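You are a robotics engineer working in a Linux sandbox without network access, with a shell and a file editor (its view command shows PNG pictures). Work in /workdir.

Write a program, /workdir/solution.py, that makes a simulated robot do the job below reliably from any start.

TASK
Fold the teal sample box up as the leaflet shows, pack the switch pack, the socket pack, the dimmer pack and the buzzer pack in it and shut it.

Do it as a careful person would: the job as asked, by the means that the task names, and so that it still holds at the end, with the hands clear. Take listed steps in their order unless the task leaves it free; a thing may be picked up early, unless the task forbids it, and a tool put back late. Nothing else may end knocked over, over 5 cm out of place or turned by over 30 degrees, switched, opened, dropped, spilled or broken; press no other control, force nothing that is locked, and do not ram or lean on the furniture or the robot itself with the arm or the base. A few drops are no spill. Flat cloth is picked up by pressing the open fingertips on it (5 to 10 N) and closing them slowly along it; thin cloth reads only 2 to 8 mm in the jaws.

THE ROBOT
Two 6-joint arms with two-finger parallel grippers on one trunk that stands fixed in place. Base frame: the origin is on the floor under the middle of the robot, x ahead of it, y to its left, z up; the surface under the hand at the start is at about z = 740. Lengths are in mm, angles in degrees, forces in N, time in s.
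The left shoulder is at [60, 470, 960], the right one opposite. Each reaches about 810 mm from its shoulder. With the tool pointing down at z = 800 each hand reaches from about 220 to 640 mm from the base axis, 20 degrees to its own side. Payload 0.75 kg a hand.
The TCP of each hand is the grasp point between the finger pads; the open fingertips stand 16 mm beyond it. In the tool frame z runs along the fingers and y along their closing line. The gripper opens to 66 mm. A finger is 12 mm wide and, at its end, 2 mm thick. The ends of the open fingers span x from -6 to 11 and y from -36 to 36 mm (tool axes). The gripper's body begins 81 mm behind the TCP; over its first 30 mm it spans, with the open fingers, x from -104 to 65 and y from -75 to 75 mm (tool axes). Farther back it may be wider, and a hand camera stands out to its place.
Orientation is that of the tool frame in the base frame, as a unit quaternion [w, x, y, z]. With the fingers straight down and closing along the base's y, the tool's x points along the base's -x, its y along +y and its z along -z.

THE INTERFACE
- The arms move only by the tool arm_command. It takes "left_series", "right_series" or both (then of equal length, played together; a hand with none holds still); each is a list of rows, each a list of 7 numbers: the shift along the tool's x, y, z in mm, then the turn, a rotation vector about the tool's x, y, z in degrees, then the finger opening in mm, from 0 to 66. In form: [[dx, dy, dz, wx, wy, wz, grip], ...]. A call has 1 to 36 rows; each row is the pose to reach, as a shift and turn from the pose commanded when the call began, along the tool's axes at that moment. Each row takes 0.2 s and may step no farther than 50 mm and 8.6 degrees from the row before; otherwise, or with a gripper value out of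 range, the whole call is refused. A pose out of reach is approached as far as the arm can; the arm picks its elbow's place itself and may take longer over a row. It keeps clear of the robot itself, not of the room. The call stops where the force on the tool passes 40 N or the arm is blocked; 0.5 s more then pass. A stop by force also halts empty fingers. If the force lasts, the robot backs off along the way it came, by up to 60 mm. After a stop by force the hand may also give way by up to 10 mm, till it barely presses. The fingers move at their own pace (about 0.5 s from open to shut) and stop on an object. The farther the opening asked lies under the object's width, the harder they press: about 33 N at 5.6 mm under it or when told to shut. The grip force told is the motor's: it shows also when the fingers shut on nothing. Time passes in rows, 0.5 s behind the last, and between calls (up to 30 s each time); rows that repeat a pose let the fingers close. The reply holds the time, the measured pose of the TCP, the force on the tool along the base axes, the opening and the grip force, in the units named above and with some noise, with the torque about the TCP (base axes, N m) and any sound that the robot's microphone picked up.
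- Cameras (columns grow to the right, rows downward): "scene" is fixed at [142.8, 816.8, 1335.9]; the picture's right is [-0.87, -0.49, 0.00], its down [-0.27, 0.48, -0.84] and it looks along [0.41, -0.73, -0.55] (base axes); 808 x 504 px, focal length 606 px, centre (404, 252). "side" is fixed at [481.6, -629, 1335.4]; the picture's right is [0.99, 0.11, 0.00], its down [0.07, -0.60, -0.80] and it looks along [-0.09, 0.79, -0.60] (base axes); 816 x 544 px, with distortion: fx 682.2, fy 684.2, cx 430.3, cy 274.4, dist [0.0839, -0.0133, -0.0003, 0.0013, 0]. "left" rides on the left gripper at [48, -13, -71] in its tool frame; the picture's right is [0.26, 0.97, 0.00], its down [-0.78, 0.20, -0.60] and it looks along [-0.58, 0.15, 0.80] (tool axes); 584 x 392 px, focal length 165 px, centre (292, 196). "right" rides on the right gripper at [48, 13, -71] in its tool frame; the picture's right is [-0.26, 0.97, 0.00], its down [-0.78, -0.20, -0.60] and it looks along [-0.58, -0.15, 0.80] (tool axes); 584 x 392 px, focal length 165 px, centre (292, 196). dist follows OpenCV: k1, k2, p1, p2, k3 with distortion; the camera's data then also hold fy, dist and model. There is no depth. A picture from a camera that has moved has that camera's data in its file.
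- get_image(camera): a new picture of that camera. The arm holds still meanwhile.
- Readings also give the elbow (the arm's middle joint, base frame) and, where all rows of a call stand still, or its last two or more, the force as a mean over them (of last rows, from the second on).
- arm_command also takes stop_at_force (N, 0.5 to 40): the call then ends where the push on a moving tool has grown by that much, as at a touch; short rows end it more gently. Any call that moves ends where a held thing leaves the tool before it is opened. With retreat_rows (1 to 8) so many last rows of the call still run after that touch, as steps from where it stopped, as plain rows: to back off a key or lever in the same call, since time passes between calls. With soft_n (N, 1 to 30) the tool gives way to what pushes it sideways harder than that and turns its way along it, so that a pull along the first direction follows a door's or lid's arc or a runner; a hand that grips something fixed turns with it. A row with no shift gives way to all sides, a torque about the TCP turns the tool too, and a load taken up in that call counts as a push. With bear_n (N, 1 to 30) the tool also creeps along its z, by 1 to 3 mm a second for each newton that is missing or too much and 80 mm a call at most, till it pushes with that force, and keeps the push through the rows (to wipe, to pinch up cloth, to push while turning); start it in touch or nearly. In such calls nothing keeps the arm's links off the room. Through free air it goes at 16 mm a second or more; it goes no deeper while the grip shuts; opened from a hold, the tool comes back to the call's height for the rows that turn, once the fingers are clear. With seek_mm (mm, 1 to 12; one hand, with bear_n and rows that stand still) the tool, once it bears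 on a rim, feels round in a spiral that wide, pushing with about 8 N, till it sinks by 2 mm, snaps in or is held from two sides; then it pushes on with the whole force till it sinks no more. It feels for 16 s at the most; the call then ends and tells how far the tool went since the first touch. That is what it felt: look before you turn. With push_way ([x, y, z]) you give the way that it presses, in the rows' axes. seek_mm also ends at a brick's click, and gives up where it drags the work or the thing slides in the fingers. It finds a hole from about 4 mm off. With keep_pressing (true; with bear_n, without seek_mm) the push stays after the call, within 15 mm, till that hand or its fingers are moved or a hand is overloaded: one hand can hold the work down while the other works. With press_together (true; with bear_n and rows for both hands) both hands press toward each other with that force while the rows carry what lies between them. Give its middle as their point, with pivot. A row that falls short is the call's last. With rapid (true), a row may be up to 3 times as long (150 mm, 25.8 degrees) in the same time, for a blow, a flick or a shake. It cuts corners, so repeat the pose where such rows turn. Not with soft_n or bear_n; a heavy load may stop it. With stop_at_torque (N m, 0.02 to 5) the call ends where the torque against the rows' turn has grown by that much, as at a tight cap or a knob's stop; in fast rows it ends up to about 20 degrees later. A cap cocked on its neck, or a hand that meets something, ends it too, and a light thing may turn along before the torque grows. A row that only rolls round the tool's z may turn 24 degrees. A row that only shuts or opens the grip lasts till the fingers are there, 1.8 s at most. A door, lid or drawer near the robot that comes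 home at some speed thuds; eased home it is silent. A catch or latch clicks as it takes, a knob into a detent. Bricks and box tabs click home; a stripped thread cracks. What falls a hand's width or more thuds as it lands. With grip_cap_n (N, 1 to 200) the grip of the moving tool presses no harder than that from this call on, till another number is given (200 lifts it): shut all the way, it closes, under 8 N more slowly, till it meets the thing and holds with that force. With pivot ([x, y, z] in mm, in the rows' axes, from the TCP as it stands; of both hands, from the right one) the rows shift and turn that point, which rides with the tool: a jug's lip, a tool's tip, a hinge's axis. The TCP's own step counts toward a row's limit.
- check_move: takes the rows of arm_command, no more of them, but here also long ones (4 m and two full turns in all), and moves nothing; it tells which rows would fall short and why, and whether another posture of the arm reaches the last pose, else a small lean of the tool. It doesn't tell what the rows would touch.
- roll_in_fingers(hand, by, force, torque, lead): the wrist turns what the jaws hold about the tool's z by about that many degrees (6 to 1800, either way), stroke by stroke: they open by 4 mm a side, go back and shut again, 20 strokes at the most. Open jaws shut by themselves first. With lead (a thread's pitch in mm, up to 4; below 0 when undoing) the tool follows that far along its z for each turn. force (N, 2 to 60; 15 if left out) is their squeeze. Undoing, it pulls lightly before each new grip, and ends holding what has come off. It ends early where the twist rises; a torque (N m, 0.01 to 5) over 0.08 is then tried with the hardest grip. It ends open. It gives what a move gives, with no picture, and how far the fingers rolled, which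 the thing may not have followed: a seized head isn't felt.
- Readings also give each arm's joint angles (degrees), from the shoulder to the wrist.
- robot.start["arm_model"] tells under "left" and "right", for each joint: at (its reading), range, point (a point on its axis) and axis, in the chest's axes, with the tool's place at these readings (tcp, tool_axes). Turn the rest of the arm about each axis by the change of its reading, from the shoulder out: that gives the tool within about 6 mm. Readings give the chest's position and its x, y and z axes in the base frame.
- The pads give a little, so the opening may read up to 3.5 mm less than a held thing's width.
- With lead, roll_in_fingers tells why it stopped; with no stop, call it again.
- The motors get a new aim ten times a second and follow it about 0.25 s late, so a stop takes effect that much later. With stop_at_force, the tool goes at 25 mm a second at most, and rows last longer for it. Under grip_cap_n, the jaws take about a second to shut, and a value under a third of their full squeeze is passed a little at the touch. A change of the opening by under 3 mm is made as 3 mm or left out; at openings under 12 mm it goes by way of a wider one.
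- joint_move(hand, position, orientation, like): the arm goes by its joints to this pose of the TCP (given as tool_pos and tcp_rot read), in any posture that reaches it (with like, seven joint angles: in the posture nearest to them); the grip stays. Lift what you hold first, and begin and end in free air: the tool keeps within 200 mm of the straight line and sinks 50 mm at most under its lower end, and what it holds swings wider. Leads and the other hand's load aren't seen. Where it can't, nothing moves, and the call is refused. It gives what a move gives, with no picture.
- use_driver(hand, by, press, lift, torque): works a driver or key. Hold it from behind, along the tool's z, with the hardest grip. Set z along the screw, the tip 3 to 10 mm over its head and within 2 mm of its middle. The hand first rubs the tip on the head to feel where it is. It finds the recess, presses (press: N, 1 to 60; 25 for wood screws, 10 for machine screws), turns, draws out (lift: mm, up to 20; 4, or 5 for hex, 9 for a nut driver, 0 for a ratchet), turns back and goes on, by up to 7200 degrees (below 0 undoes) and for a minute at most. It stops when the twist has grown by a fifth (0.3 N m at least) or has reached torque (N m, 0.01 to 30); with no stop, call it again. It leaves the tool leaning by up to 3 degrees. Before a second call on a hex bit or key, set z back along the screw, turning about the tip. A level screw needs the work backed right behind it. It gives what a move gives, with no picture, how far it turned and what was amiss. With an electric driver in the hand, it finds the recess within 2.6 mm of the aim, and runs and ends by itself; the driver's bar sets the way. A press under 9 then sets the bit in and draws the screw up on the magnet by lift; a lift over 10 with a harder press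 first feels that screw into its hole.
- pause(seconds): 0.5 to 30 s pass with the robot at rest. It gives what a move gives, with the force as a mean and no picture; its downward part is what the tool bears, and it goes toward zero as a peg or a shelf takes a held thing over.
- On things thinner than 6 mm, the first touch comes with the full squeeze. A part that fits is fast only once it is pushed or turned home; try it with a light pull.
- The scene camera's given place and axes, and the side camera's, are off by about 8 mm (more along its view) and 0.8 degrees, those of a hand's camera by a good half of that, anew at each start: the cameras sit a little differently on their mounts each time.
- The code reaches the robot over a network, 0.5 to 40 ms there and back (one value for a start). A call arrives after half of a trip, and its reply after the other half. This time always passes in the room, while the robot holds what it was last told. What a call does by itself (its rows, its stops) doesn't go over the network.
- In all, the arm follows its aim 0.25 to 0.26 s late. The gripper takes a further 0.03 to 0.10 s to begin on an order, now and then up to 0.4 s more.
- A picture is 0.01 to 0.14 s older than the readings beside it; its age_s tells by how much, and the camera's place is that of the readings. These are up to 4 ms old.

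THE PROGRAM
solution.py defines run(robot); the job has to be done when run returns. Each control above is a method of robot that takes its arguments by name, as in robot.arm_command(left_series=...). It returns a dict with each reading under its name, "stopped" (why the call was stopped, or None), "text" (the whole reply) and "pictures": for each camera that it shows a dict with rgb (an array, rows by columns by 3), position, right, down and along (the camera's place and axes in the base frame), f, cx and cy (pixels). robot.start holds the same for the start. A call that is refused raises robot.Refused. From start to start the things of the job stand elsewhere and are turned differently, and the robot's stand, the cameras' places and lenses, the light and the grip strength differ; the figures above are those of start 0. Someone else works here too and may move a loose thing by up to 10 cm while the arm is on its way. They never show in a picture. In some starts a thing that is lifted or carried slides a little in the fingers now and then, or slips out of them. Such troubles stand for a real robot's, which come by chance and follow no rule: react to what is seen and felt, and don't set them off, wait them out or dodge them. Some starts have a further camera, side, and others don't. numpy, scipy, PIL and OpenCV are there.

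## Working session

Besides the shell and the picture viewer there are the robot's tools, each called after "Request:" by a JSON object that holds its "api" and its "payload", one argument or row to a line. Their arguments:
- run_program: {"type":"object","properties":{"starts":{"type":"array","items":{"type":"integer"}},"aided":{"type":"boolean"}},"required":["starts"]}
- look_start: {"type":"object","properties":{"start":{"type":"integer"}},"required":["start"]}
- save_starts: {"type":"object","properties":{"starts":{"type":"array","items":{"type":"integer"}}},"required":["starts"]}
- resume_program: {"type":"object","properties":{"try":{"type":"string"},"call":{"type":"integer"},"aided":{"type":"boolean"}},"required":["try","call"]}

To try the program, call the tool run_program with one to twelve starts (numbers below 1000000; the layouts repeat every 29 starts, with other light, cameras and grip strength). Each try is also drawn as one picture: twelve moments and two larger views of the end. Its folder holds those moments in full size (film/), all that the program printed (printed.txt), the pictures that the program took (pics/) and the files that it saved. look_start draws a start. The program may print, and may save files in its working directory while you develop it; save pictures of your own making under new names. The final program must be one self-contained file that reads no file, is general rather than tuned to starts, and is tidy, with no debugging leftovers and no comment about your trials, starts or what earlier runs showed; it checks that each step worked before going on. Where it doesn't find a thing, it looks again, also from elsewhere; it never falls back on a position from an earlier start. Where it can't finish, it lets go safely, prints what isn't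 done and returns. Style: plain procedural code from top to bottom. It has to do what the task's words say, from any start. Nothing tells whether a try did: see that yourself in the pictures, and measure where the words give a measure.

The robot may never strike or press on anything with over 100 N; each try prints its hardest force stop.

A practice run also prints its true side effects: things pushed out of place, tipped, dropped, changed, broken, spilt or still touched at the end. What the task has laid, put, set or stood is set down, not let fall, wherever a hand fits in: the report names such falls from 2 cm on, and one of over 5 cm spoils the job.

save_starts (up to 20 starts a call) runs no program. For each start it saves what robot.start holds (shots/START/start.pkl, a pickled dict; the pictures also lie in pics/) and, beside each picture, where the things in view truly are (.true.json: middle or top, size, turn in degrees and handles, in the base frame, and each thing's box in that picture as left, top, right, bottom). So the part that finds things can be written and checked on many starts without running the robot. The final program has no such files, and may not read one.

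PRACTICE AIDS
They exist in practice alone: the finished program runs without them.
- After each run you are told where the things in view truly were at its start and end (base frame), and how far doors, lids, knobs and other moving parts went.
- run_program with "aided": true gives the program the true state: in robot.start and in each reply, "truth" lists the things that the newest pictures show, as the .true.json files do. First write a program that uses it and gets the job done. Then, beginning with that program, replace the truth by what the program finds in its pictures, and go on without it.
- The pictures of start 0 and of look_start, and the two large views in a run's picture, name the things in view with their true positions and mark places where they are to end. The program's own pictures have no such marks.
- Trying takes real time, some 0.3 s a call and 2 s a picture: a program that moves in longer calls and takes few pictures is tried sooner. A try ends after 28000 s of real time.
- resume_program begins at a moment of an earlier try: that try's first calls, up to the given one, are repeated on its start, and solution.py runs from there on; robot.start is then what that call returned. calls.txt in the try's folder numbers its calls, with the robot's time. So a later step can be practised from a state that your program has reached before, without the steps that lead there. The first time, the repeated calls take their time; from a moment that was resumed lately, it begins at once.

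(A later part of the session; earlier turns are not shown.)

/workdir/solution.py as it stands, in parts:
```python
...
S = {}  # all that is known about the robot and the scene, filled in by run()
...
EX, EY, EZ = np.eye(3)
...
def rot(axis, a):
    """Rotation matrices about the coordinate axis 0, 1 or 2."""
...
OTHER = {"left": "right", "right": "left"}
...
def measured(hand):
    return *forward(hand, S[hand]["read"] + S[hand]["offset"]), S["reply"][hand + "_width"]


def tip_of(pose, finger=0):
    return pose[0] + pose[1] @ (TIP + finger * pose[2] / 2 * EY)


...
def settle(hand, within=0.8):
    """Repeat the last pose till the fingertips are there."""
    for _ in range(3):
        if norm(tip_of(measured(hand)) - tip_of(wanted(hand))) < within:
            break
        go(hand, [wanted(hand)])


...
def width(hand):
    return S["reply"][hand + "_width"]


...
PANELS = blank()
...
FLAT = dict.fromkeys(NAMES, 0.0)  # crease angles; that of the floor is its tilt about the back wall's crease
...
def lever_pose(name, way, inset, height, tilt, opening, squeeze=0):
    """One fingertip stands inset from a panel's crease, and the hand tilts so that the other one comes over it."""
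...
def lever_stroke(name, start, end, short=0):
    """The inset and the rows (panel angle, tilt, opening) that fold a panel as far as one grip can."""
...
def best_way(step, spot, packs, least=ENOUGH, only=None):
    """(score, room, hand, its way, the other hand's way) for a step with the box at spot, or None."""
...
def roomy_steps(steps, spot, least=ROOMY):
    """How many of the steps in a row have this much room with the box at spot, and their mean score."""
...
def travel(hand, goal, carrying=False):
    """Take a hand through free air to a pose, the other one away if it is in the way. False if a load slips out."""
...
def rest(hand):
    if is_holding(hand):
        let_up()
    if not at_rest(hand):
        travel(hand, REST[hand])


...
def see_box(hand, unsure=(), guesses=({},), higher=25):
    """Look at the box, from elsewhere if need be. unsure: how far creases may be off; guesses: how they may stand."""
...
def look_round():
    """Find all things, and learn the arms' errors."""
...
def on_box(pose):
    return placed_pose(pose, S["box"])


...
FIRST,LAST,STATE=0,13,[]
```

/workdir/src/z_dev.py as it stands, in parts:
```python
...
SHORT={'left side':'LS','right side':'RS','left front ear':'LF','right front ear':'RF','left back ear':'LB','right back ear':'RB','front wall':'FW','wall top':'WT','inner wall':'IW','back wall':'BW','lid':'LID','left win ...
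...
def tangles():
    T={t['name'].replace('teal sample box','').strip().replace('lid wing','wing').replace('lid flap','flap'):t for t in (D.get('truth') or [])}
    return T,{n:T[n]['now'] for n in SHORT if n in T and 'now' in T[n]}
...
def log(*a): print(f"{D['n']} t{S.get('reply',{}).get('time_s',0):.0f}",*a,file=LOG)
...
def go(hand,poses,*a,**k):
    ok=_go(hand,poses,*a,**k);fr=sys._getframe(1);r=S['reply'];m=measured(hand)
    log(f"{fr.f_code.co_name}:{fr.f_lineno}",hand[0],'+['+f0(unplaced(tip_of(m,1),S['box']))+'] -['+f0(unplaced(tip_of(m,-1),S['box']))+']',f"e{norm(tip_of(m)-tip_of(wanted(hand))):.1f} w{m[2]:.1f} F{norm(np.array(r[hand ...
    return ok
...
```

```bash
cd /workdir; python3 /tmp/lev3.py 066 068 | paste - - | sed 's/\t/  ||  /'
```

```text
FAIL  ||    58 LS+1 n38 t0 A 11>9>10 z3 B 5>-2 z0 w57.0>51.4 top0 res0
  59 LS+1 n135 t0 A 12>12>12 z1 B 4>-2 z-1 w60.2>49.9 top5 res5  ||    59 LW+1 n449 t0 A 19>17>16 z2 B 5>-1 z-0 w57.3>46.1 top0 res0
  59 LW+1 n465 t0 A 20>17>18 z2 B 3>-2 z-0 w57.3>47.4 top0 res0  ||    59 FL-1 n594 t0 A 20>20>20 z2 B 3>0 z-1 w62.4>47.0 top0 res0
  59 FL-1 n610 t0 A 21>21>21 z1 B 3>0 z-1 w62.4>47.0 top0 res0  ||    61 LW-1 n472 t0 A 20>19>20 z3 B 4>-2 z1 w59.4>47.4 top0 res0
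  63 RS-1 n130 t0 A 13>13>14 z5 B 3>-0 z3 w62.8>53.4 top0 res0  ||    63 RW-1 n523 t1 A 23>23>24 z4 B 1>-2 z3 w62.8>50.3 top0 res0
  71 RS-1 n46 t1 A 15>15>15 z2 B 1>-3 z-0 w61.5>54.2 top0 res0  ||    71 LW+1 n515 t0 A 22>21>21 z2 B 2>-2 z-0 w60.6>49.6 top0 res0
  71 LW+1 n531 t0 A 22>22>23 z2 B 2>-3 z2 w61.5>47.0 top0 res0  ||    71 LW+1 n547 t0 A 22>22>23 z2 B 2>-3 z1 w61.5>42.9 top0 res0
  71 LW+1 n565 t0 A 22>22>23 z2 B 1>-3 z2 w61.5>43.5 top0 res0  ||    71 LW+1 n581 t0 A 21>21>22 z2 B 2>-3 z2 w60.6>41.2 top0 res0
  71 FL+1 n688 t0 A 19>18>18 z2 B 4>-1 z0 w58.9>45.8 top6 res6  ||    73 FL-1 n570 t0 A 22>22>22 z1 B 2>-1 z-2 w63.4>48.0 top0 res0
  73 FL-1 n586 t0 A 21>20>20 z1 B 3>-1 z-1 w60.7>46.2 top0 res0  ||    73 FL-1 n599 t0 A 21>20>21 z1 B 3>-1 z-1 w61.8>46.9 top0 res0
  73 FL-1 n611 t0 A 20>19>20 z1 B 2>0 z-1 w60.5>47.3 top0 res0  ||    73 FL-1 n627 t0 A 21>20>20 z1 B 3>-1 z-1 w61.4>46.6 top0 res0
  73 FL-1 n638 t0 A 21>21>21 z1 B 3>-1 z-1 w62.0>46.2 top4 res4  ||    74 LW+1 n426 t0 A 19>17>16 z2 B 5>-1 z-0 w57.7>45.2 top6 res6
  74 FL-1 n530 t0 A 22>22>23 z2 B 2>0 z-0 w64.0>48.4 top5 res5  ||  1018 LW+1 n476 t0 A 20>19>19 z3 B 4>-1 z1 w59.8>47.0 top0 res0
1018 LW+1 n487 t0 A 20>19>19 z3 B 4>-2 z1 w59.3>46.6 top3 res3  ||  1018 FL+1 n592 t0 A 21>21>21 z3 B 2>0 z1 w62.9>48.0 top6 res6
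1022 FL+1 n525 t0 A 21>21>21 z2 B 3>-2 z-1 w61.4>49.6 top5 res5  ||  1023 RS-1 n158 t1 A 15>15>15 z3 B 1>-3 z1 w62.4>52.9 top0 res0
1023 FL-1 n551 t0 A 21>20>20 z4 B 3>0 z1 w62.4>49.6 top4 res4  ||  1027 LS+1 n152 t0 A 12>13>13 z3 B 3>-2 z0 w60.8>50.4 top7 res7
1028 LS+1 n158 t1 A 13>6>7 z2 B 3>2 z-0 w58.4>50.6 top0 res0  ||  1028 LW+1 n564 t0 A 22>21>22 z2 B 2>-2 z-0 w61.3>49.7 top0 res0
1028 LW+1 n579 t0 A 23>19>20 z2 B 1>-1 z-0 w60.4>49.2 top1 res1  ||  1028 RW-1 n631 t0 A 22>22>22 z2 B 2>-5 z-1 w59.4>49.3 top0 res0
1028 RW-1 n648 t1 A 23>23>23 z2 B 1>-3 z0 w62.2>45.7 top0 res0  ||  1028 RW-1 n668 t1 A 23>22>23 z2 B 1>-2 z0 w62.2>46.1 top0 res0
1028 RW-1 n688 t1 A 24>24>24 z2 B 0>-3 z-1 w62.8>48.4 top4 res4  ||  1030 LW+1 n453 t0 A 18>15>15 z2 B 6>-1 z-0 w56.1>45.4 top0 res0
1030 LW+1 n470 t0 A 19>17>16 z2 B 4>-1 z-0 w57.3>45.0 top0 res0  ||  1030 FL-1 n589 t0 A 21>21>22 z1 B 3>-1 z-2 w62.1>47.5 top0 res0
1030 FL-1 n604 t0 A 20>18>17 z1 B 4>-2 z-1 w58.0>48.3 top0 res0  ||  1030 FL-1 n620 t0 A 21>21>22 z1 B 2>-2 z-1 w61.6>46.2 top3 res3
1033 LS+1 n38 t0 A 14>13>13 z4 B 2>-1 z1 w61.9>51.4 top5 res5  ||  1033 RS-1 n139 t0 A 14>14>15 z3 B 1>-0 z1 w64.0>53.3 top6 res6
1033 FL-1 n565 t0 A 20>21>21 z3 B 3>0 z0 w62.8>46.6 top0 res0  ||  1033 FL-1 n579 t0 A 22>22>22 z3 B 2>0 z0 w64.3>48.3 top7 res7
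1035 FL-1 n574 t0 A 21>21>21 z3 B 3>0 z1 w62.8>45.8 top8 res8  ||  OK
  58 LW+1 n496 t0 A 20>20>20 z3 B 3>-2 z0 w59.1>50.9 top61 res27  ||    58 FL-1 n598 t0 A 21>22>22 z3 B 3>0 z0 w63.4>52.9 top65 res30
  59 LW+1 n482 t0 A 21>19>20 z2 B 3>-2 z-1 w59.8>50.9 top62 res28  ||    59 FL-1 n625 t0 A 21>21>20 z1 B 3>0 z-1 w62.7>51.8 top63 res29
  61 LW-1 n484 t0 A 19>18>18 z3 B 4>-2 z1 w57.9>49.8 top60 res26  ||    61 FL+1 n573 t0 A 22>22>22 z4 B 2>-1 z1 w62.4>52.5 top65 res29
  63 LW+1 n465 t0 A 21>21>22 z4 B 3>-2 z1 w60.8>51.9 top62 res28  ||    63 FL-1 n592 t0 A 21>22>21 z4 B 2>0 z2 w63.6>52.6 top65 res30
  65 LW+1 n397 t0 A 20>19>19 z2 B 4>0 z-0 w60.3>51.3 top63 res28  ||    65 FL-1 n511 t0 A 21>21>21 z2 B 3>0 z-1 w63.3>52.5 top65 res30
  66 LW+1 n474 t0 A 21>21>22 z4 B 3>-2 z1 w61.6>52.2 top63 res29  ||    66 FL-1 n559 t0 A 20>20>19 z3 B 4>-1 z1 w61.2>51.5 top62 res28
  68 LW+1 n501 t0 A 20>20>21 z3 B 3>-1 z1 w61.0>52.0 top62 res28  ||    68 FL-1 n598 t0 A 21>22>22 z3 B 3>0 z0 w63.2>52.8 top66 res30
  69 LW-1 n482 t0 A 19>19>20 z4 B 5>-1 z1 w59.4>51.0 top62 res28  ||    69 FL-1 n597 t0 A 21>21>21 z4 B 3>0 z1 w62.7>52.9 top64 res29
  70 LW+1 n509 t0 A 21>20>20 z4 B 3>-1 z1 w61.2>51.1 top62 res27  ||    70 FL-1 n619 t0 A 21>21>20 z4 B 3>1 z1 w64.4>52.2 top62 res28
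  71 LW+1 n593 t0 A 22>22>23 z2 B 2>-2 z-0 w61.8>49.3 top14 res14  ||    71 FL+1 n704 t0 A 20>19>19 z2 B 4>-1 z-0 w59.7>49.6 top68 res32
  73 LW-1 n410 t0 A 20>19>19 z2 B 4>-1 z-1 w59.8>51.5 top62 res28  ||    73 FL-1 n654 t0 A 20>21>19 z1 B 3>-1 z-1 w61.2>50.2 top65 res30
  74 LW+1 n436 t0 A 21>20>20 z2 B 3>-2 z0 w60.1>49.9 top69 res33  ||    74 FL-1 n546 t0 A 22>22>22 z2 B 2>-3 z-0 w61.2>50.3 top67 res31
1018 LW+1 n505 t0 A 21>21>21 z3 B 2>-1 z1 w61.2>51.6 top66 res30  ||  1018 FL+1 n605 t0 A 22>22>22 z3 B 2>0 z0 w63.6>51.6 top71 res33
1022 LW+1 n411 t0 A 20>20>20 z2 B 3>-2 z-0 w60.7>51.4 top62 res28  ||  1022 FL+1 n537 t0 A 21>20>20 z2 B 3>-2 z-0 w60.3>50.3 top67 res31
1023 LW+1 n440 t0 A 21>21>21 z4 B 3>-2 z1 w60.8>51.8 top62 res28  ||  1023 FL-1 n565 t0 A 22>22>21 z4 B 2>-1 z1 w63.3>51.8 top68 res32
1027 LW+1 n458 t0 A 20>17>18 z4 B 3>-1 z1 w58.0>50.2 top59 res26  ||  1027 FL-1 n542 t0 A 21>22>22 z4 B 3>0 z1 w63.5>48.8 top14 res14
1028 LW+1 n591 t0 A 22>22>22 z2 B 2>-3 z-0 w61.4>51.4 top63 res29  ||  1028 FL+1 n747 t0 A 19>18>17 z2 B 4>-2 z-0 w58.4>49.7 top60 res26
1029 LW+1 n440 t0 A 19>19>19 z3 B 4>-1 z1 w60.0>51.4 top61 res28  ||  1029 FL-1 n527 t0 A 21>21>22 z3 B 3>0 z1 w62.8>53.0 top64 res29
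1030 LW+1 n485 t0 A 19>18>18 z2 B 5>-1 z-0 w58.8>50.7 top60 res27  ||  1030 FL-1 n633 t0 A 21>21>21 z1 B 2>-1 z-1 w62.1>51.1 top66 res31
1031 LW+1 n492 t2 A 20>19>20 z2 B 3>-3 z0 w58.6>50.6 top61 res27  ||  1031 FL-1 n580 t0 A 22>21>22 z2 B 2>0 z-0 w63.6>53.1 top66 res30
1032 LW+1 n463 t0 A 20>20>20 z3 B 4>-1 z1 w61.0>51.8 top63 res29  ||  1032 FL-1 n565 t0 A 21>21>21 z3 B 3>0 z1 w62.5>52.6 top64 res29
1033 LW+1 n455 t0 A 21>20>20 z3 B 3>-1 z0 w60.3>51.4 top62 res28  ||  1033 FL-1 n595 t0 A 21>21>19 z3 B 2>-1 z1 w62.2>48.9 top70 res33
1034 LW+1 n482 t0 A 20>20>21 z4 B 4>-1 z1 w60.5>51.7 top62 res28  ||  1034 FL-1 n575 t0 A 21>22>21 z4 B 2>0 z2 w63.2>53.0 top64 res29
1035 LW+1 n442 t0 A 20>20>21 z3 B 3>-2 z0 w60.1>51.4 top62 res28  ||  
```

```bash
cd /workdir/src; cat mk.py; cat exp_drop.py; sed -n '/^def lever(/,/^def is_raised/p' g_skill.py | head -30
```

```text
# mk.py final | mk.py LAST | mk.py LAST runs(comma) FIRST [state-name [exp.py]]
import sys,glob,pickle
a=sys.argv[1:];src=''.join(open(f).read().rstrip()+'\n\n\n' for f in sorted(glob.glob('/workdir/src/[a-h]_*.py'))).rstrip()+'\n'
if a[:1]!=['final']:
    st=[];first=0
    if len(a)>1:
        first=int(a[2])
        for r in a[1].split(','):
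            for d in glob.glob('/workdir/runs/'+r+('' if 'start' in r else '*')):
                for f in glob.glob(f'{d}/state_{a[3] if len(a)>3 else first}.pkl'): b=open(f,'rb').read();st.append(b.hex());print('resume',d.split('/')[-1],pickle.loads(b)[0])
    src+=open('/workdir/src/z_dev.py').read()+(open(a[4]).read() if len(a)>4 else '')+f"CALLS={__import__('os').environ.get('CALLS',9999)}\nFIRST,LAST,STATE={first},{int(a[0]) if a else 99},{st!r}\n"
open('/workdir/solution.py','w').write(src)
import random
RNG=random.Random(1);DROPS={}
_travel=travel
def travel(hand,goal,carrying=False):
    if carrying and len(S[hand]['cargo']) and is_inside(goal[0]) and DROPS.get(len(S['packed']),0)<1:
        DROPS[len(S['packed'])]=1
        path,_=free_path(hand,goal);path=in_steps(hand,path,25,8)
        k=max(1,len(path)-RNG.randint(0,6))
        go(hand,path[:k]+[shifted(p,0,66) for p in (path[k:]+path[-1:]*3)[:3]],step=46,turn=8)
        log('DROP');return False
    return _travel(hand,goal,carrying)
def experiment():
    RNG.seed(SEED+int(S['box'][0]))
    for n in PACK_COLOURS: log('PACK',n);pack_in(n)
    log('STEP 13');shut_lid()
SEED=1
def lever(name, hand, way, start, end, tighter):
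    """One stroke: a fingertip pins the card beside the crease while the other lifts the panel's edge over it."""
    inset, rows = lever_stroke(name, start, end)
    out, slid = rot(2, S["box"][2]) @ PANELS[name][2], 0
    hard = rows[-1][0] > 95 or (name == "inner wall" and start >= 12)

    def pose(height, tilt, opening, squeeze=0, back=0):
        return on_box(lever_pose(name, way, inset - slid + back, height, tilt, opening, squeeze))

    _, tilt, gap = rows[0]
    steepest = next((lean for lean in (40, 35, 30) if reaches(hand, pose(4, lean + 1, 30))), 26)
    edge, span = LENGTH[name] * sin(start), min(66, gap + 5) if start < 12 else 66
    spare = min(60 - LENGTH[name] * cos(start) - 1.5 * sin(start) - inset, 0)
    go(hand, [pose(edge + 14, tilt, span, back=spare * (start > 20))], grip_cap_n=14 if hard else 8, step=35)
    if start > 20:
        settle(hand, 1.5)
        go(hand, [pose(edge - 8, tilt, span, back=spare)])
    for _ in range(3):
        slid = 0
        go(hand, [pose(7, tilt, span)], hold=1)
        settle(hand)
        go(hand, [pose(5, tilt, span, back=0.5)], push=-4 * EZ)
        go(hand, [pose(4, tilt, span, back=0.5)], push=-10 * EZ)
        slid = np.clip((tip_of(measured(hand), way[0]) - tip_of(pose(4, tilt, span), way[0])) @ out, 0, inset / 3)
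        rows = lever_stroke(name, start, end, slid + tighter, steepest)[1]
        gap = rows[0][2]
        go(hand, [pose(4, tilt, gap, 5)], push=-10 * EZ - 2 * out, hold=2)
        if start >= 8 or -4 < width(hand) - gap < 2.5 + tighter:
            break
        go(hand, [pose(8, tilt, width(hand))])
```

```bash
cd /workdir/src; cat > exp_lift.py <<'EOF'
def trial(name,hand,way,cap=8,press=10,push=14,hold=2,up=0,squeeze=4,inward=3,dense=4):
    inset, rows = lever_stroke(name, 0, 135)
    out, slid = rot(2, S["box"][2]) @ PANELS[name][2], 0
    def pose(height, tilt, opening, squeeze=0, back=0):
        return on_box(lever_pose(name, way, inset - slid + back, height, tilt, opening, squeeze))
    _, tilt, gap = rows[0];tilt+=up
    span=min(66,gap+5)
    go(hand, [pose(14, tilt, span)], grip_cap_n=cap, step=35)
    go(hand, [pose(7, tilt, span)], hold=1)
    settle(hand)
    go(hand, [pose(5, tilt, span, back=0.5)], push=-4 * EZ)
    go(hand, [pose(4, tilt, span, back=0.5)], push=-press * EZ)
    slid = np.clip((tip_of(measured(hand), way[0]) - tip_of(pose(4, tilt, span), way[0])) @ out, 0, inset / 3)
    rows = lever_stroke(name, 0, 135, slid)[1]
    gap = rows[0][2]
    go(hand, [pose(4, tilt, gap, squeeze+1)], push=-press * EZ - 2 * out, hold=hold)
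    w0=width(hand)-gap;g0=S['reply'][hand+'_gripper_force']
    rows=[r for r in rows[:0:-dense][::-1] if r[0]<=19.5]
    go(hand, [pose(4, *row[1:], squeeze) for row in rows], push=-push * EZ - inward * out)
    a=tangles()[1].get(name,-1);g1=S['reply'][hand+'_gripper_force']
    go(hand, [pose(4, *rows[-1][1:], squeeze)], push=-push * EZ - inward * out,hold=4)
    b=tangles()[1].get(name,-1)
    s=(tip_of(measured(hand), way[0]) - tip_of(pose(4, tilt, span), way[0])) @ out
    go(hand, [pose(4, *rows[1][1:],squeeze)], push=-8 * EZ)
    go(hand, [pose(8, 0, span),pose(9,0,66),pose(20,0,66)])
    return f"{a:.0f}>{b:.0f} w{w0:.0f} g{g0:.0f}/{g1:.0f} s{s:.0f} r{tangles()[1].get(name,-1):.0f}"
VARIANTS={'base':{}, 'c11':dict(cap=11), 'c14':dict(cap=14,press=13,push=17,squeeze=5), 'hold':dict(hold=6),'c11sq':dict(cap=11,squeeze=7,hold=4)}
def experiment():
    look_round()
    n=0
    for name in ('flap','left wing','right wing','left side','right side'):
        w=best_way(name,S['box'],S['packs'],3)
        if not w or n>=3 or not roomy_steps([name],S['box'],3)[0]: continue
        n+=1;hand,way=w[2:4];rest(OTHER[hand])
        for k,v in VARIANTS.items():
            travel(hand,on_box(lever_pose(name,way,20,90,0,66)));see_box(hand);S['angles'].update(FLAT)
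            log('TRIAL',SHORT[name],k,trial(name,hand,way,**v))
            go(hand,[on_box(lever_pose(name,way,20,90,0,66))])
EOF
python3 - <<'EOF'
import glob
src=''.join(open(f).read().rstrip()+'\n\n\n' for f in sorted(glob.glob('/workdir/src/[a-h]_*.py')))
src+=open('/workdir/src/z_dev.py').read()+open('/workdir/src/exp_lift.py').read()+"CALLS=9999\nFIRST,LAST,STATE=0,0,[]\n"
open('/workdir/solution.py','w').write(src)
EOF
python3 -c "import ast;ast.parse(open('/workdir/solution.py').read())"
```

```text
(no output)
```

Request:
{"api": "run_program", "payload": {
  "starts": [71,73,59,1030,1033,1018],
  "aided": true
}}

```text
start 71: the program ran to its end; ended at 181 s after 101 calls; force stops 0; side effects: none; picture: runs/069_start71/film.png
truly, at the start (base frame, mm): teal sample box middle [321.0, 156.0, 741.0], turned 18.0 degrees; switch pack middle [470.0, -73.0, 755.0], turned 93.0 degrees; teal sample box inside top [320.0, 158.0, 743.0], turned 18.0 degrees; socket pack middle [594.0, 129.0, 755.0], turned 79.0 degrees; dimmer pack middle [521.0, 12.0, 755.0], turned -125.0 degrees; buzzer pack middle [675.0, -152.0, 755.0], turned -156.0 degrees; teal sample box back wall middle [291.0, 246.0, 741.0], turned to -0.0 degrees (shut 90.0, open 0.0); teal sample box left front ear middle [247.0, 32.0, 741.0], turned to -0.0 degrees (shut 90.0, open 0.0); teal sample box front wall middle [350.0, 67.0, 741.0], turned to -0.0 degrees (shut 90.0, open 0.0); teal sample box left side middle [217.0, 122.0, 741.0], turned to -0.0 degrees (shut 90.0, open 0.0); teal sample box right side middle [424.0, 191.0, 741.0], turned to -0.0 degrees (shut 90.0, open 0.0); teal sample box inner wall middle [368.0, 13.0, 741.0], turned to 0.0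 degrees (shut 90.0, open 0.0); teal sample box wall top middle [359.0, 40.0, 741.0], turned to -0.0 degrees (shut 90.0, open 0.0); teal sample box left back ear middle [188.0, 211.0, 741.0], turned to 0.0 degrees (shut 90.0, open 0.0); teal sample box right back ear middle [395.0, 280.0, 741.0], turned to 0.0 degrees (shut 90.0, open 0.0); teal sample box right front ear middle [454.0, 101.0, 741.0], turned to -0.0 degrees (shut 90.0, open 0.0)
truly, at the end (base frame, mm): teal sample box middle [312.0, 156.0, 742.0], turned 20.0 degrees; switch pack middle [470.0, -73.0, 755.0], turned 93.0 degrees; teal sample box inside top [311.0, 157.0, 743.0], turned 20.0 degrees; socket pack middle [594.0, 129.0, 755.0], turned 79.0 degrees; dimmer pack middle [521.0, 12.0, 755.0], turned -125.0 degrees; buzzer pack middle [675.0, -152.0, 755.0], turned -156.0 degrees; teal sample box lid middle [250.0, 328.0, 741.0], turned to 0.0 degrees (shut 90.0, open 0.0); teal sample box right lid wing middle [342.0, 364.0, 742.0], turned to 0.0 degrees (shut 90.0, open 0.0); teal sample box right back ear middle [382.0, 280.0, 747.0], turned to 0.0 degrees (shut 90.0, open 0.0); teal sample box back wall middle [280.0, 244.0, 742.0], turned to -0.0 degrees (shut 90.0, open 0.0); teal sample box lid flap middle [222.0, 408.0, 741.0], turned to 0.0 degrees (shut 90.0, open 0.0); leaflet middle [504.0, 434.0, 873.0], turned -61.0 degrees; teal sample box left lid wing middle [157.0, 298.0, 742.0], turned to 0.0 degrees (shut 90.0, open 0.0); teal sample box left back ear middle [178.0, 207.0, 742.0], turned to 0.0 degrees (shut 90.0, open 0.0); teal sample box right side middle [414.0, 192.0, 747.0], turned to 13.1 degrees (shut 90.0, open 0.0); teal sample box left side middle [209.0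, 119.0, 742.0], turned to 0.0 degrees (shut 90.0, open 0.0)
truly, parts that move: teal sample box back wall turns from 90 (shut) to 0 (open) degrees: -0 at the start, -0 to -0 on the way, -0 at the end; teal sample box left front ear turns from 90 (shut) to 0 (open) degrees: -0 at the start, -0 to -0 on the way, -0 at the end; teal sample box front wall turns from 90 (shut) to 0 (open) degrees: -0 at the start, -0 to 0.1 on the way, 0 at the end; teal sample box left side turns from 90 (shut) to 0 (open) degrees: -0 at the start, -0 to -0 on the way, 0 at the end; teal sample box right side turns from 90 (shut) to 0 (open) degrees: -0 at the start, -0 to 29.5 on the way, 13.1 at the end; teal sample box inner wall turns from 90 (shut) to 0 (open) degrees: 0 at the start, 0 to 0 on the way, -0 at the end; teal sample box wall top turns from 90 (shut) to 0 (open) degrees: -0 at the start, -0 to -0 on the way, -0 at the end; teal sample box left back ear turns from 90 (shut) to 0 (open) degrees: 0 at the start, 0 to 0 on the way, 0 at the end
cpu 35 LS=0 RS=13 LB=0 RB=0 BW=-0 LID=0 LW=0 RW=0 FL=0

start 73: the program ran to its end; ended at 329 s after 232 calls; force stops 0; side effects: none; picture: runs/069_start73/film.png
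truly, at the start (base frame, mm): teal sample box middle [428.0, 32.0, 741.0], turned 34.0 degrees; switch pack middle [422.0, -307.0, 755.0], turned 155.0 degrees; teal sample box inside top [427.0, 34.0, 743.0], turned 34.0 degrees; socket pack middle [342.0, -206.0, 755.0], turned -25.0 degrees; dimmer pack middle [493.0, -193.0, 755.0], turned -6.0 degrees; buzzer pack middle [269.0, -98.0, 755.0], turned -138.0 degrees; teal sample box back wall middle [376.0, 111.0, 741.0], turned to -0.0 degrees (shut 90.0, open 0.0); teal sample box left back ear middle [286.0, 50.0, 741.0], turned to 0.0 degrees (shut 90.0, open 0.0); teal sample box left side middle [337.0, -28.0, 741.0], turned to -0.0 degrees (shut 90.0, open 0.0); teal sample box lid middle [327.0, 185.0, 741.0], turned to -0.0 degrees (shut 90.0, open 0.0); teal sample box left lid wing middle [243.0, 133.0, 741.0], turned to 0.0 degrees (shut 90.0, open 0.0); teal sample box right back ear middle [467.0, 171.0, 741.0], turned to 0.0 degrees (shut 90.0, open 0.0); teal sample box right side middle [519.0, 93.0, 741.0], turned to -0.0 degrees (shut 90.0, open 0.0); teal sample box right lid wing middle [407.0, 242.0, 741.0], turned to 0.0 degrees (shut 90.0, open 0.0); teal sample box front wall middle [480.0, -46.0, 741.0], turned to -0.0 degrees (shut 90.0, open 0.0); teal sample box left front ear middle [390.0, -107.0, 741.0], turned to -0.0 degrees (shut 90.0, open 0.0)
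truly, at the end (base frame, mm): teal sample box middle [423.0, 41.0, 742.0], turned 36.0 degrees; switch pack middle [422.0, -307.0, 755.0], turned 155.0 degrees; teal sample box inside top [422.0, 42.0, 743.0], turned 36.0 degrees; socket pack middle [342.0, -206.0, 755.0], turned -25.0 degrees; dimmer pack middle [493.0, -193.0, 755.0], turned -6.0 degrees; buzzer pack middle [269.0, -98.0, 755.0], turned -138.0 degrees; teal sample box lid flap middle [267.0, 258.0, 745.0], turned to 10.8 degrees (shut 90.0, open 0.0); teal sample box right lid wing middle [394.0, 249.0, 746.0], turned to 12.5 degrees (shut 90.0, open 0.0); teal sample box lid middle [316.0, 190.0, 741.0], turned to -0.0 degrees (shut 90.0, open 0.0); teal sample box left lid wing middle [235.0, 135.0, 742.0], turned to 0.1 degrees (shut 90.0, open 0.0); teal sample box right back ear middle [457.0, 181.0, 742.0], turned to 0.0 degrees (shut 90.0, open 0.0); teal sample box back wall middle [368.0, 117.0, 742.0], turned to -0.0 degrees (shut 90.0, open 0.0); teal sample box left front ear middle [391.0, -100.0, 747.0], turned to 0.0 degrees (shut 90.0, open 0.0); teal sample box left back ear middle [281.0, 54.0, 747.0], turned to 0.0 degrees (shut 90.0, open 0.0); teal sample box right side middle [512.0, 104.0, 742.0], turned to 0.0 degrees (shut 90.0, open 0.0); teal sample box left side middle [335.0, -23.0, 747.0], turned to 12.0 degrees (shut 90.0, open 0.0)
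truly, parts that move: teal sample box back wall turns from 90 (shut) to 0 (open) degrees: -0 at the start, -0.1 to -0 on the way, -0 at the end; teal sample box left back ear turns from 90 (shut) to 0 (open) degrees: 0 at the start, 0 to 0 on the way, 0 at the end; teal sample box left side turns from 90 (shut) to 0 (open) degrees: -0 at the start, -0 to 28 on the way, 12 at the end; teal sample box lid turns from 90 (shut) to 0 (open) degrees: -0 at the start, -0 to 0.1 on the way, -0 at the end; teal sample box left lid wing turns from 90 (shut) to 0 (open) degrees: 0 at the start, 0 to 0.1 on the way, 0.1 at the end; teal sample box right back ear turns from 90 (shut) to 0 (open) degrees: 0 at the start, 0 to 0 on the way, 0 at the end; teal sample box right side turns from 90 (shut) to 0 (open) degrees: -0 at the start, -0 to -0 on the way, 0 at the end; teal sample box right lid wing turns from 90 (shut) to 0 (open) degrees: 0 at the start, 0 to 28.4 on the way, 12.5 at the end
cpu 40 LS=12 RS=0 LF=0 LB=0 RB=0 BW=-0 LID=-0 LW=0 RW=12 FL=11

start 59: the program ran to its end; ended at 323 s after 241 calls; force stops 0; side effects: none; picture: runs/069_start59/film.png
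truly, at the start (base frame, mm): teal sample box middle [368.0, 171.0, 741.0], turned -19.0 degrees; switch pack middle [454.0, -152.0, 755.0], turned -85.0 degrees; teal sample box inside top [368.0, 172.0, 743.0], turned -19.0 degrees; socket pack middle [346.0, -218.0, 755.0], turned -96.0 degrees; dimmer pack middle [400.0, -311.0, 755.0], turned -65.0 degrees; buzzer pack middle [342.0, -131.0, 755.0], turned -145.0 degrees; teal sample box front wall middle [337.0, 82.0, 741.0], turned to -0.0 degrees (shut 90.0, open 0.0); teal sample box wall top middle [327.0, 55.0, 741.0], turned to -0.0 degrees (shut 90.0, open 0.0); teal sample box inner wall middle [318.0, 28.0, 741.0], turned to -0.0 degrees (shut 90.0, open 0.0); teal sample box right front ear middle [439.0, 45.0, 741.0], turned to -0.0 degrees (shut 90.0, open 0.0); teal sample box left front ear middle [233.0, 117.0, 741.0], turned to -0.0 degrees (shut 90.0, open 0.0); teal sample box right side middle [471.0, 134.0, 741.0], turned to -0.0 degrees (shut 90.0, open 0.0); teal sample box left side middle [265.0, 207.0, 741.0], turned to -0.0 degrees (shut 90.0, open 0.0); teal sample box back wall middle [399.0, 260.0, 741.0], turned to -0.0 degrees (shut 90.0, open 0.0); teal sample box right back ear middle [501.0, 223.0, 741.0], turned to 0.0 degrees (shut 90.0, open 0.0); teal sample box left back ear middle [296.0, 295.0, 741.0], turned to 0.0 degrees (shut 90.0, open 0.0)
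truly, at the end (base frame, mm): teal sample box middle [343.0, 174.0, 742.0], turned -18.0 degrees; switch pack middle [454.0, -152.0, 755.0], turned -85.0 degrees; teal sample box inside top [343.0, 176.0, 743.0], turned -18.0 degrees; socket pack middle [346.0, -218.0, 755.0], turned -96.0 degrees; dimmer pack middle [400.0, -311.0, 755.0], turned -65.0 degrees; buzzer pack middle [342.0, -131.0, 755.0], turned -145.0 degrees; teal sample box left lid wing middle [305.0, 381.0, 745.0], turned to 11.5 degrees (shut 90.0, open 0.0); teal sample box left back ear middle [267.0, 296.0, 742.0], turned to 0.1 degrees (shut 90.0, open 0.0); teal sample box lid middle [398.0, 349.0, 742.0], turned to -0.0 degrees (shut 90.0, open 0.0); teal sample box back wall middle [371.0, 264.0, 742.0], turned to 0.0 degrees (shut 90.0, open 0.0); teal sample box lid flap middle [423.0, 429.0, 746.0], turned to 11.5 degrees (shut 90.0, open 0.0); teal sample box left side middle [239.0, 207.0, 742.0], turned to 0.0 degrees (shut 90.0, open 0.0); teal sample box right lid wing middle [492.0, 322.0, 742.0], turned to 0.1 degrees (shut 90.0, open 0.0); teal sample box right back ear middle [474.0, 231.0, 747.0], turned to 0.0 degrees (shut 90.0, open 0.0); teal sample box right side middle [446.0, 142.0, 747.0], turned to 13.4 degrees (shut 90.0, open 0.0); teal sample box left front ear middle [210.0, 116.0, 742.0], turned to 0.0 degrees (shut 90.0, open 0.0)
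truly, parts that move: teal sample box front wall turns from 90 (shut) to 0 (open) degrees: -0 at the start, -0 to 0.1 on the way, 0 at the end; teal sample box wall top turns from 90 (shut) to 0 (open) degrees: -0 at the start, -0 to -0 on the way, -0 at the end; teal sample box inner wall turns from 90 (shut) to 0 (open) degrees: -0 at the start, -0 to -0 on the way, -0 at the end; teal sample box right front ear turns from 90 (shut) to 0 (open) degrees: -0 at the start, -0 to -0 on the way, 0 at the end; teal sample box left front ear turns from 90 (shut) to 0 (open) degrees: -0 at the start, -0 to -0 on the way, 0 at the end; teal sample box right side turns from 90 (shut) to 0 (open) degrees: -0 at the start, -0 to 30.8 on the way, 13.4 at the end; teal sample box left side turns from 90 (shut) to 0 (open) degrees: -0 at the start, -0 to -0 on the way, 0 at the end; teal sample box back wall turns from 90 (shut) to 0 (open) degrees: -0 at the start, -0 to -0 on the way, 0 at the end
cpu 27 LS=0 RS=13 LF=0 LB=0 RB=0 BW=0 LID=-0 LW=12 RW=0 FL=12

start 1030: the program ran to its end; ended at 329 s after 240 calls; force stops 0; side effects: none; picture: runs/069_start1030/film.png
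truly, at the start (base frame, mm): teal sample box middle [428.0, 32.0, 741.0], turned 34.0 degrees; switch pack middle [422.0, -308.0, 755.0], turned 155.0 degrees; teal sample box inside top [427.0, 33.0, 743.0], turned 34.0 degrees; socket pack middle [342.0, -206.0, 755.0], turned -26.0 degrees; dimmer pack middle [493.0, -193.0, 755.0], turned -6.0 degrees; buzzer pack middle [269.0, -98.0, 755.0], turned -138.0 degrees; teal sample box back wall middle [376.0, 111.0, 741.0], turned to -0.0 degrees (shut 90.0, open 0.0); teal sample box left back ear middle [286.0, 50.0, 741.0], turned to 0.0 degrees (shut 90.0, open 0.0); teal sample box lid middle [327.0, 185.0, 741.0], turned to -0.0 degrees (shut 90.0, open 0.0); teal sample box left lid wing middle [243.0, 133.0, 741.0], turned to 0.0 degrees (shut 90.0, open 0.0); teal sample box left side middle [337.0, -28.0, 741.0], turned to -0.0 degrees (shut 90.0, open 0.0); teal sample box right back ear middle [467.0, 170.0, 741.0], turned to 0.0 degrees (shut 90.0, open 0.0); teal sample box right lid wing middle [407.0, 241.0, 741.0], turned to 0.0 degrees (shut 90.0, open 0.0); teal sample box right side middle [519.0, 92.0, 741.0], turned to -0.0 degrees (shut 90.0, open 0.0); teal sample box lid flap middle [280.0, 255.0, 741.0], turned to 0.0 degrees (shut 90.0, open 0.0); teal sample box front wall middle [480.0, -47.0, 741.0], turned to -0.0 degrees (shut 90.0, open 0.0)
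truly, at the end (base frame, mm): teal sample box middle [424.0, 39.0, 742.0], turned 35.0 degrees; switch pack middle [422.0, -308.0, 755.0], turned 155.0 degrees; teal sample box inside top [423.0, 41.0, 743.0], turned 35.0 degrees; socket pack middle [342.0, -206.0, 755.0], turned -26.0 degrees; dimmer pack middle [493.0, -193.0, 755.0], turned -6.0 degrees; buzzer pack middle [269.0, -98.0, 755.0], turned -138.0 degrees; teal sample box lid flap middle [271.0, 259.0, 745.0], turned to 10.6 degrees (shut 90.0, open 0.0); teal sample box right lid wing middle [397.0, 248.0, 745.0], turned to 11.6 degrees (shut 90.0, open 0.0); teal sample box lid middle [319.0, 190.0, 741.0], turned to -0.0 degrees (shut 90.0, open 0.0); teal sample box left lid wing middle [237.0, 136.0, 742.0], turned to 0.1 degrees (shut 90.0, open 0.0); teal sample box right back ear middle [459.0, 179.0, 742.0], turned to 0.0 degrees (shut 90.0, open 0.0); teal sample box back wall middle [370.0, 117.0, 742.0], turned to 0.0 degrees (shut 90.0, open 0.0); teal sample box left front ear middle [389.0, -101.0, 747.0], turned to 0.0 degrees (shut 90.0, open 0.0); teal sample box left back ear middle [281.0, 54.0, 747.0], turned to 0.0 degrees (shut 90.0, open 0.0); teal sample box right side middle [513.0, 102.0, 742.0], turned to 0.0 degrees (shut 90.0, open 0.0); teal sample box left side middle [334.0, -23.0, 747.0], turned to 11.6 degrees (shut 90.0, open 0.0)
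truly, parts that move: teal sample box back wall turns from 90 (shut) to 0 (open) degrees: -0 at the start, -0.1 to -0 on the way, 0 at the end; teal sample box left back ear turns from 90 (shut) to 0 (open) degrees: 0 at the start, 0 to 0 on the way, 0 at the end; teal sample box lid turns from 90 (shut) to 0 (open) degrees: -0 at the start, -0 to 0.1 on the way, -0 at the end; teal sample box left lid wing turns from 90 (shut) to 0 (open) degrees: 0 at the start, 0 to 0.1 on the way, 0.1 at the end; teal sample box left side turns from 90 (shut) to 0 (open) degrees: -0 at the start, -0 to 27.1 on the way, 11.6 at the end; teal sample box right back ear turns from 90 (shut) to 0 (open) degrees: 0 at the start, 0 to 0 on the way, 0 at the end; teal sample box right lid wing turns from 90 (shut) to 0 (open) degrees: 0 at the start, 0 to 27.1 on the way, 11.6 at the end; teal sample box right side turns from 90 (shut) to 0 (open) degrees: -0 at the start, -0 to -0 on the way, 0 at the end
cpu 31 LS=12 RS=0 LF=0 LB=0 RB=0 BW=0 LID=-0 LW=0 RW=12 FL=11

start 1033: the program ran to its end; ended at 314 s after 238 calls; force stops 0; side effects: none; picture: runs/069_start1033/film.png
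truly, at the start (base frame, mm): teal sample box middle [389.0, 192.0, 741.0], turned 12.0 degrees; switch pack middle [500.0, -41.0, 755.0], turned 169.0 degrees; teal sample box inside top [389.0, 194.0, 743.0], turned 12.0 degrees; socket pack middle [369.0, -46.0, 755.0], turned 7.0 degrees; dimmer pack middle [474.0, -172.0, 755.0], turned 122.0 degrees; buzzer pack middle [587.0, -76.0, 755.0], turned -10.0 degrees; teal sample box left side middle [282.0, 170.0, 741.0], turned to 0.0 degrees (shut 90.0, open 0.0); teal sample box left front ear middle [302.0, 77.0, 741.0], turned to -0.0 degrees (shut 90.0, open 0.0); teal sample box front wall middle [408.0, 100.0, 741.0], turned to -0.0 degrees (shut 90.0, open 0.0); teal sample box wall top middle [414.0, 72.0, 741.0], turned to -0.0 degrees (shut 90.0, open 0.0); teal sample box left back ear middle [263.0, 262.0, 741.0], turned to 0.0 degrees (shut 90.0, open 0.0); teal sample box inner wall middle [420.0, 45.0, 741.0], turned to -0.0 degrees (shut 90.0, open 0.0); teal sample box back wall middle [370.0, 284.0, 741.0], turned to -0.0 degrees (shut 90.0, open 0.0); teal sample box right side middle [496.0, 214.0, 741.0], turned to -0.0 degrees (shut 90.0, open 0.0); teal sample box right front ear middle [515.0, 121.0, 741.0], turned to -0.0 degrees (shut 90.0, open 0.0); teal sample box left lid wing middle [255.0, 354.0, 741.0], turned to 0.0 degrees (shut 90.0, open 0.0)
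truly, at the end (base frame, mm): teal sample box middle [379.0, 190.0, 742.0], turned 14.0 degrees; switch pack middle [500.0, -41.0, 755.0], turned 169.0 degrees; teal sample box inside top [379.0, 191.0, 743.0], turned 14.0 degrees; socket pack middle [369.0, -46.0, 755.0], turned 7.0 degrees; dimmer pack middle [474.0, -172.0, 755.0], turned 122.0 degrees; buzzer pack middle [587.0, -76.0, 755.0], turned -10.0 degrees; teal sample box lid middle [334.0, 367.0, 742.0], turned to -0.0 degrees (shut 90.0, open 0.0); teal sample box left lid wing middle [239.0, 346.0, 742.0], turned to 0.1 degrees (shut 90.0, open 0.0); teal sample box back wall middle [356.0, 281.0, 742.0], turned to 0.0 degrees (shut 90.0, open 0.0); teal sample box left back ear middle [251.0, 254.0, 746.0], turned to 0.0 degrees (shut 90.0, open 0.0); teal sample box lid flap middle [314.0, 449.0, 745.0], turned to 9.0 degrees (shut 90.0, open 0.0); teal sample box right lid wing middle [429.0, 394.0, 745.0], turned to 11.9 degrees (shut 90.0, open 0.0); teal sample box right back ear middle [462.0, 307.0, 742.0], turned to 0.0 degrees (shut 90.0, open 0.0); teal sample box left side middle [274.0, 163.0, 746.0], turned to 10.2 degrees (shut 90.0, open 0.0); teal sample box right side middle [485.0, 216.0, 742.0], turned to 0.0 degrees (shut 90.0, open 0.0); teal sample box front wall middle [402.0, 98.0, 742.0], turned to 0.0 degrees (shut 90.0, open 0.0)
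truly, parts that move: teal sample box left side turns from 90 (shut) to 0 (open) degrees: 0 at the start, 0 to 25.3 on the way, 10.2 at the end; teal sample box left front ear turns from 90 (shut) to 0 (open) degrees: -0 at the start, -0 to -0 on the way, 0 at the end; teal sample box front wall turns from 90 (shut) to 0 (open) degrees: -0 at the start, -0 to -0 on the way, 0 at the end; teal sample box wall top turns from 90 (shut) to 0 (open) degrees: -0 at the start, -0 to -0 on the way, 0 at the end; teal sample box left back ear turns from 90 (shut) to 0 (open) degrees: 0 at the start, 0 to 0 on the way, 0 at the end; teal sample box inner wall turns from 90 (shut) to 0 (open) degrees: -0 at the start, -0 to -0 on the way, -0 at the end; teal sample box back wall turns from 90 (shut) to 0 (open) degrees: -0 at the start, -0.1 to -0 on the way, 0 at the end; teal sample box right side turns from 90 (shut) to 0 (open) degrees: -0 at the start, -0 to -0 on the way, 0 at the end
cpu 27 LS=10 RS=0 LB=0 RB=0 FW=0 BW=0 LID=-0 LW=0 RW=12 FL=9

start 1018: the program ran to its end; ended at 261 s after 174 calls; force stops 0; side effects: none; picture: runs/069_start1018/film.png
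truly, at the start (base frame, mm): teal sample box middle [336.0, 114.0, 741.0], turned 71.0 degrees; switch pack middle [441.0, -99.0, 755.0], turned -171.0 degrees; teal sample box inside top [335.0, 115.0, 743.0], turned 71.0 degrees; socket pack middle [588.0, -69.0, 755.0], turned -77.0 degrees; dimmer pack middle [621.0, -182.0, 755.0], turned 55.0 degrees; buzzer pack middle [629.0, 58.0, 755.0], turned 75.0 degrees; teal sample box right side middle [371.0, 218.0, 741.0], turned to -0.0 degrees (shut 90.0, open 0.0); teal sample box right front ear middle [461.0, 187.0, 741.0], turned to -0.0 degrees (shut 90.0, open 0.0); leaflet middle [527.0, 352.0, 873.0], turned -36.0 degrees; teal sample box right back ear middle [283.0, 247.0, 741.0], turned to 0.0 degrees (shut 90.0, open 0.0); teal sample box front wall middle [426.0, 84.0, 741.0], turned to -0.0 degrees (shut 90.0, open 0.0); teal sample box wall top middle [453.0, 75.0, 741.0], turned to -0.0 degrees (shut 90.0, open 0.0); teal sample box back wall middle [247.0, 144.0, 741.0], turned to -0.0 degrees (shut 90.0, open 0.0); teal sample box inner wall middle [479.0, 66.0, 741.0], turned to -0.0 degrees (shut 90.0, open 0.0); teal sample box left side middle [301.0, 11.0, 741.0], turned to -0.0 degrees (shut 90.0, open 0.0); teal sample box right lid wing middle [191.0, 267.0, 741.0], turned to 0.0 degrees (shut 90.0, open 0.0)
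truly, at the end (base frame, mm): teal sample box middle [336.0, 123.0, 742.0], turned 71.0 degrees; switch pack middle [441.0, -99.0, 755.0], turned -171.0 degrees; teal sample box inside top [335.0, 123.0, 743.0], turned 71.0 degrees; socket pack middle [588.0, -69.0, 755.0], turned -77.0 degrees; dimmer pack middle [621.0, -182.0, 755.0], turned 55.0 degrees; buzzer pack middle [629.0, 58.0, 755.0], turned 75.0 degrees; teal sample box right back ear middle [284.0, 256.0, 747.0], turned to 0.1 degrees (shut 90.0, open 0.0); leaflet middle [527.0, 352.0, 873.0], turned -36.0 degrees; teal sample box right side middle [373.0, 225.0, 747.0], turned to 11.6 degrees (shut 90.0, open 0.0); teal sample box right lid wing middle [194.0, 278.0, 742.0], turned to 0.0 degrees (shut 90.0, open 0.0); teal sample box back wall middle [248.0, 154.0, 742.0], turned to 0.0 degrees (shut 90.0, open 0.0); teal sample box lid middle [164.0, 184.0, 742.0], turned to -0.0 degrees (shut 90.0, open 0.0); teal sample box right front ear middle [462.0, 193.0, 747.0], turned to 0.1 degrees (shut 90.0, open 0.0); teal sample box front wall middle [425.0, 91.0, 742.0], turned to 0.0 degrees (shut 90.0, open 0.0); teal sample box left back ear middle [212.0, 52.0, 747.0], turned to 0.0 degrees (shut 90.0, open 0.0); teal sample box wall top middle [452.0, 82.0, 742.0], turned to -0.0 degrees (shut 90.0, open 0.0)
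truly, parts that move: teal sample box right side turns from 90 (shut) to 0 (open) degrees: -0 at the start, -0 to 27.5 on the way, 11.6 at the end; teal sample box right front ear turns from 90 (shut) to 0 (open) degrees: -0 at the start, -0 to 0.1 on the way, 0.1 at the end; teal sample box right back ear turns from 90 (shut) to 0 (open) degrees: 0 at the start, 0 to 0.1 on the way, 0.1 at the end; teal sample box front wall turns from 90 (shut) to 0 (open) degrees: -0 at the start, -0 to 0.1 on the way, 0 at the end; teal sample box wall top turns from 90 (shut) to 0 (open) degrees: -0 at the start, -0 to -0 on the way, -0 at the end; teal sample box back wall turns from 90 (shut) to 0 (open) degrees: -0 at the start, -0 to -0 on the way, 0 at the end; teal sample box inner wall turns from 90 (shut) to 0 (open) degrees: -0 at the start, -0 to -0 on the way, -0 at the end; teal sample box left side turns from 90 (shut) to 0 (open) degrees: -0 at the start, -0 to 29.8 on the way, 13.1 at the end
cpu 43 RS=12 RF=0 LB=0 RB=0 FW=0 WT=-0 BW=0 LID=-0 RW=0
```

```bash
cd /workdir; for d in runs/069*; do echo $d; grep TRIAL $d/log.txt | cut -d' ' -f4- | paste - - - - - | sed 's/\t[A-Z][A-Z] / | /g'; done
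```

```text
runs/069_start1018
LS base 17>17 w1 g7/9 s-1 r5 | c11 22>22 w-1 g6/8 s-1 r8 | c14 26>26 w1 g15/11 s-2 r10 | hold 28>28 w0 g8/8 s-2 r12 | c11sq 30>30 w-1 g9/8 s-1 r13
RS base 16>17 w0 g8/6 s0 r4 | c11 21>21 w0 g9/11 s-0 r7 | c14 22>23 w-1 g15/8 s1 r8 | hold 25>26 w-0 g5/9 s-0 r10 | c11sq 27>28 w-1 g10/8 s0 r12
runs/069_start1030
FL base 17>17 w-1 g8/5 s1 r5 | c11 19>19 w-2 g10/4 s3 r6 | c14 21>21 w-2 g15/5 s4 r8 | hold 25>25 w-1 g9/7 s2 r10 | c11sq 25>25 w-3 g8/3 s6 r11
RW base 16>16 w1 g9/7 s-1 r2 | c11 18>19 w2 g9/9 s-2 r6 | c14 23>23 w3 g12/12 s-3 r8 | hold 25>25 w1 g7/8 s-2 r10 | c11sq 27>27 w0 g9/9 s-1 r12
LS base 17>17 w1 g5/6 s-0 r4 | c11 20>21 w-1 g7/5 s3 r7 | c14 23>23 w-2 g15/7 s1 r9 | hold 26>26 w-1 g8/7 s0 r11 | c11sq 27>27 w-4 g10/6 s2 r12
runs/069_start1033
FL base 15>15 w1 g6/9 s-0 r1 | c11 16>16 w1 g9/10 s-1 r4 | c14 19>19 w0 g12/12 s0 r6 | hold 21>21 w1 g9/6 s-0 r8 | c11sq 22>22 w-0 g8/9 s0 r9
RW base 16>17 w3 g9/5 s-3 r4 | c11 20>21 w3 g9/10 s-2 r7 | c14 24>24 w1 g12/11 s-1 r9 | hold 26>26 w1 g8/9 s-2 r11 | c11sq 27>27 w1 g9/10 s-1 r12
LS base 0>0 w-0 g7/0 s-0 r0 | c11 17>17 w0 g9/9 s1 r5 | c14 21>21 w-1 g13/10 s0 r7 | hold 24>24 w-2 g10/6 s1 r9 | c11sq 25>25 w-2 g9/9 s1 r10
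runs/069_start59
FL base 16>16 w3 g7/9 s-1 r4 | c11 21>21 w2 g10/10 s-1 r8 | c14 22>23 w1 g12/12 s-0 r8 | hold 24>24 w1 g9/4 s-0 r10 | c11sq 27>27 w1 g9/9 s-1 r12
LW base 15>16 w-1 g6/8 s2 r3 | c11 20>21 w-2 g10/4 s3 r7 | c14 22>22 w-3 g9/3 s5 r8 | hold 25>25 w-1 g6/6 s2 r10 | c11sq 27>28 w-2 g9/9 s3 r12
RS base 17>18 w3 g8/7 s-4 r2 | c11 20>20 w2 g10/9 s-3 r7 | c14 25>25 w1 g12/12 s-2 r10 | hold 28>28 w1 g8/9 s-3 r12 | c11sq 31>31 w1 g9/8 s-3 r13
runs/069_start71
RS base 18>18 w3 g6/7 s-3 r3 | c11 21>21 w1 g12/10 s-1 r8 | c14 25>25 w1 g13/11 s-2 r10 | hold 28>28 w2 g7/7 s-3 r12 | c11sq 30>30 w0 g11/9 s-2 r13
runs/069_start73
FL base 0>0 w-1 g7/0 s1 r0 | c11 17>17 w-1 g9/7 s3 r5 | c14 22>22 w-2 g14/6 s3 r8 | hold 24>24 w-2 g9/6 s3 r9 | c11sq 26>26 w-2 g9/5 s4 r11
RW base 16>16 w1 g9/6 s-1 r4 | c11 20>21 w2 g9/8 s-3 r8 | c14 24>24 w0 g13/12 s-1 r10 | hold 26>26 w0 g7/8 s-1 r11 | c11sq 28>28 w1 g10/9 s-2 r12
LS base 16>17 w1 g6/6 s1 r4 | c11 20>20 w-1 g9/8 s-0 r7 | c14 23>23 w-3 g12/4 s2 r9 | hold 26>26 w-0 g5/9 s-1 r11 | c11sq 28>28 w-1 g9/9 s-0 r12
```

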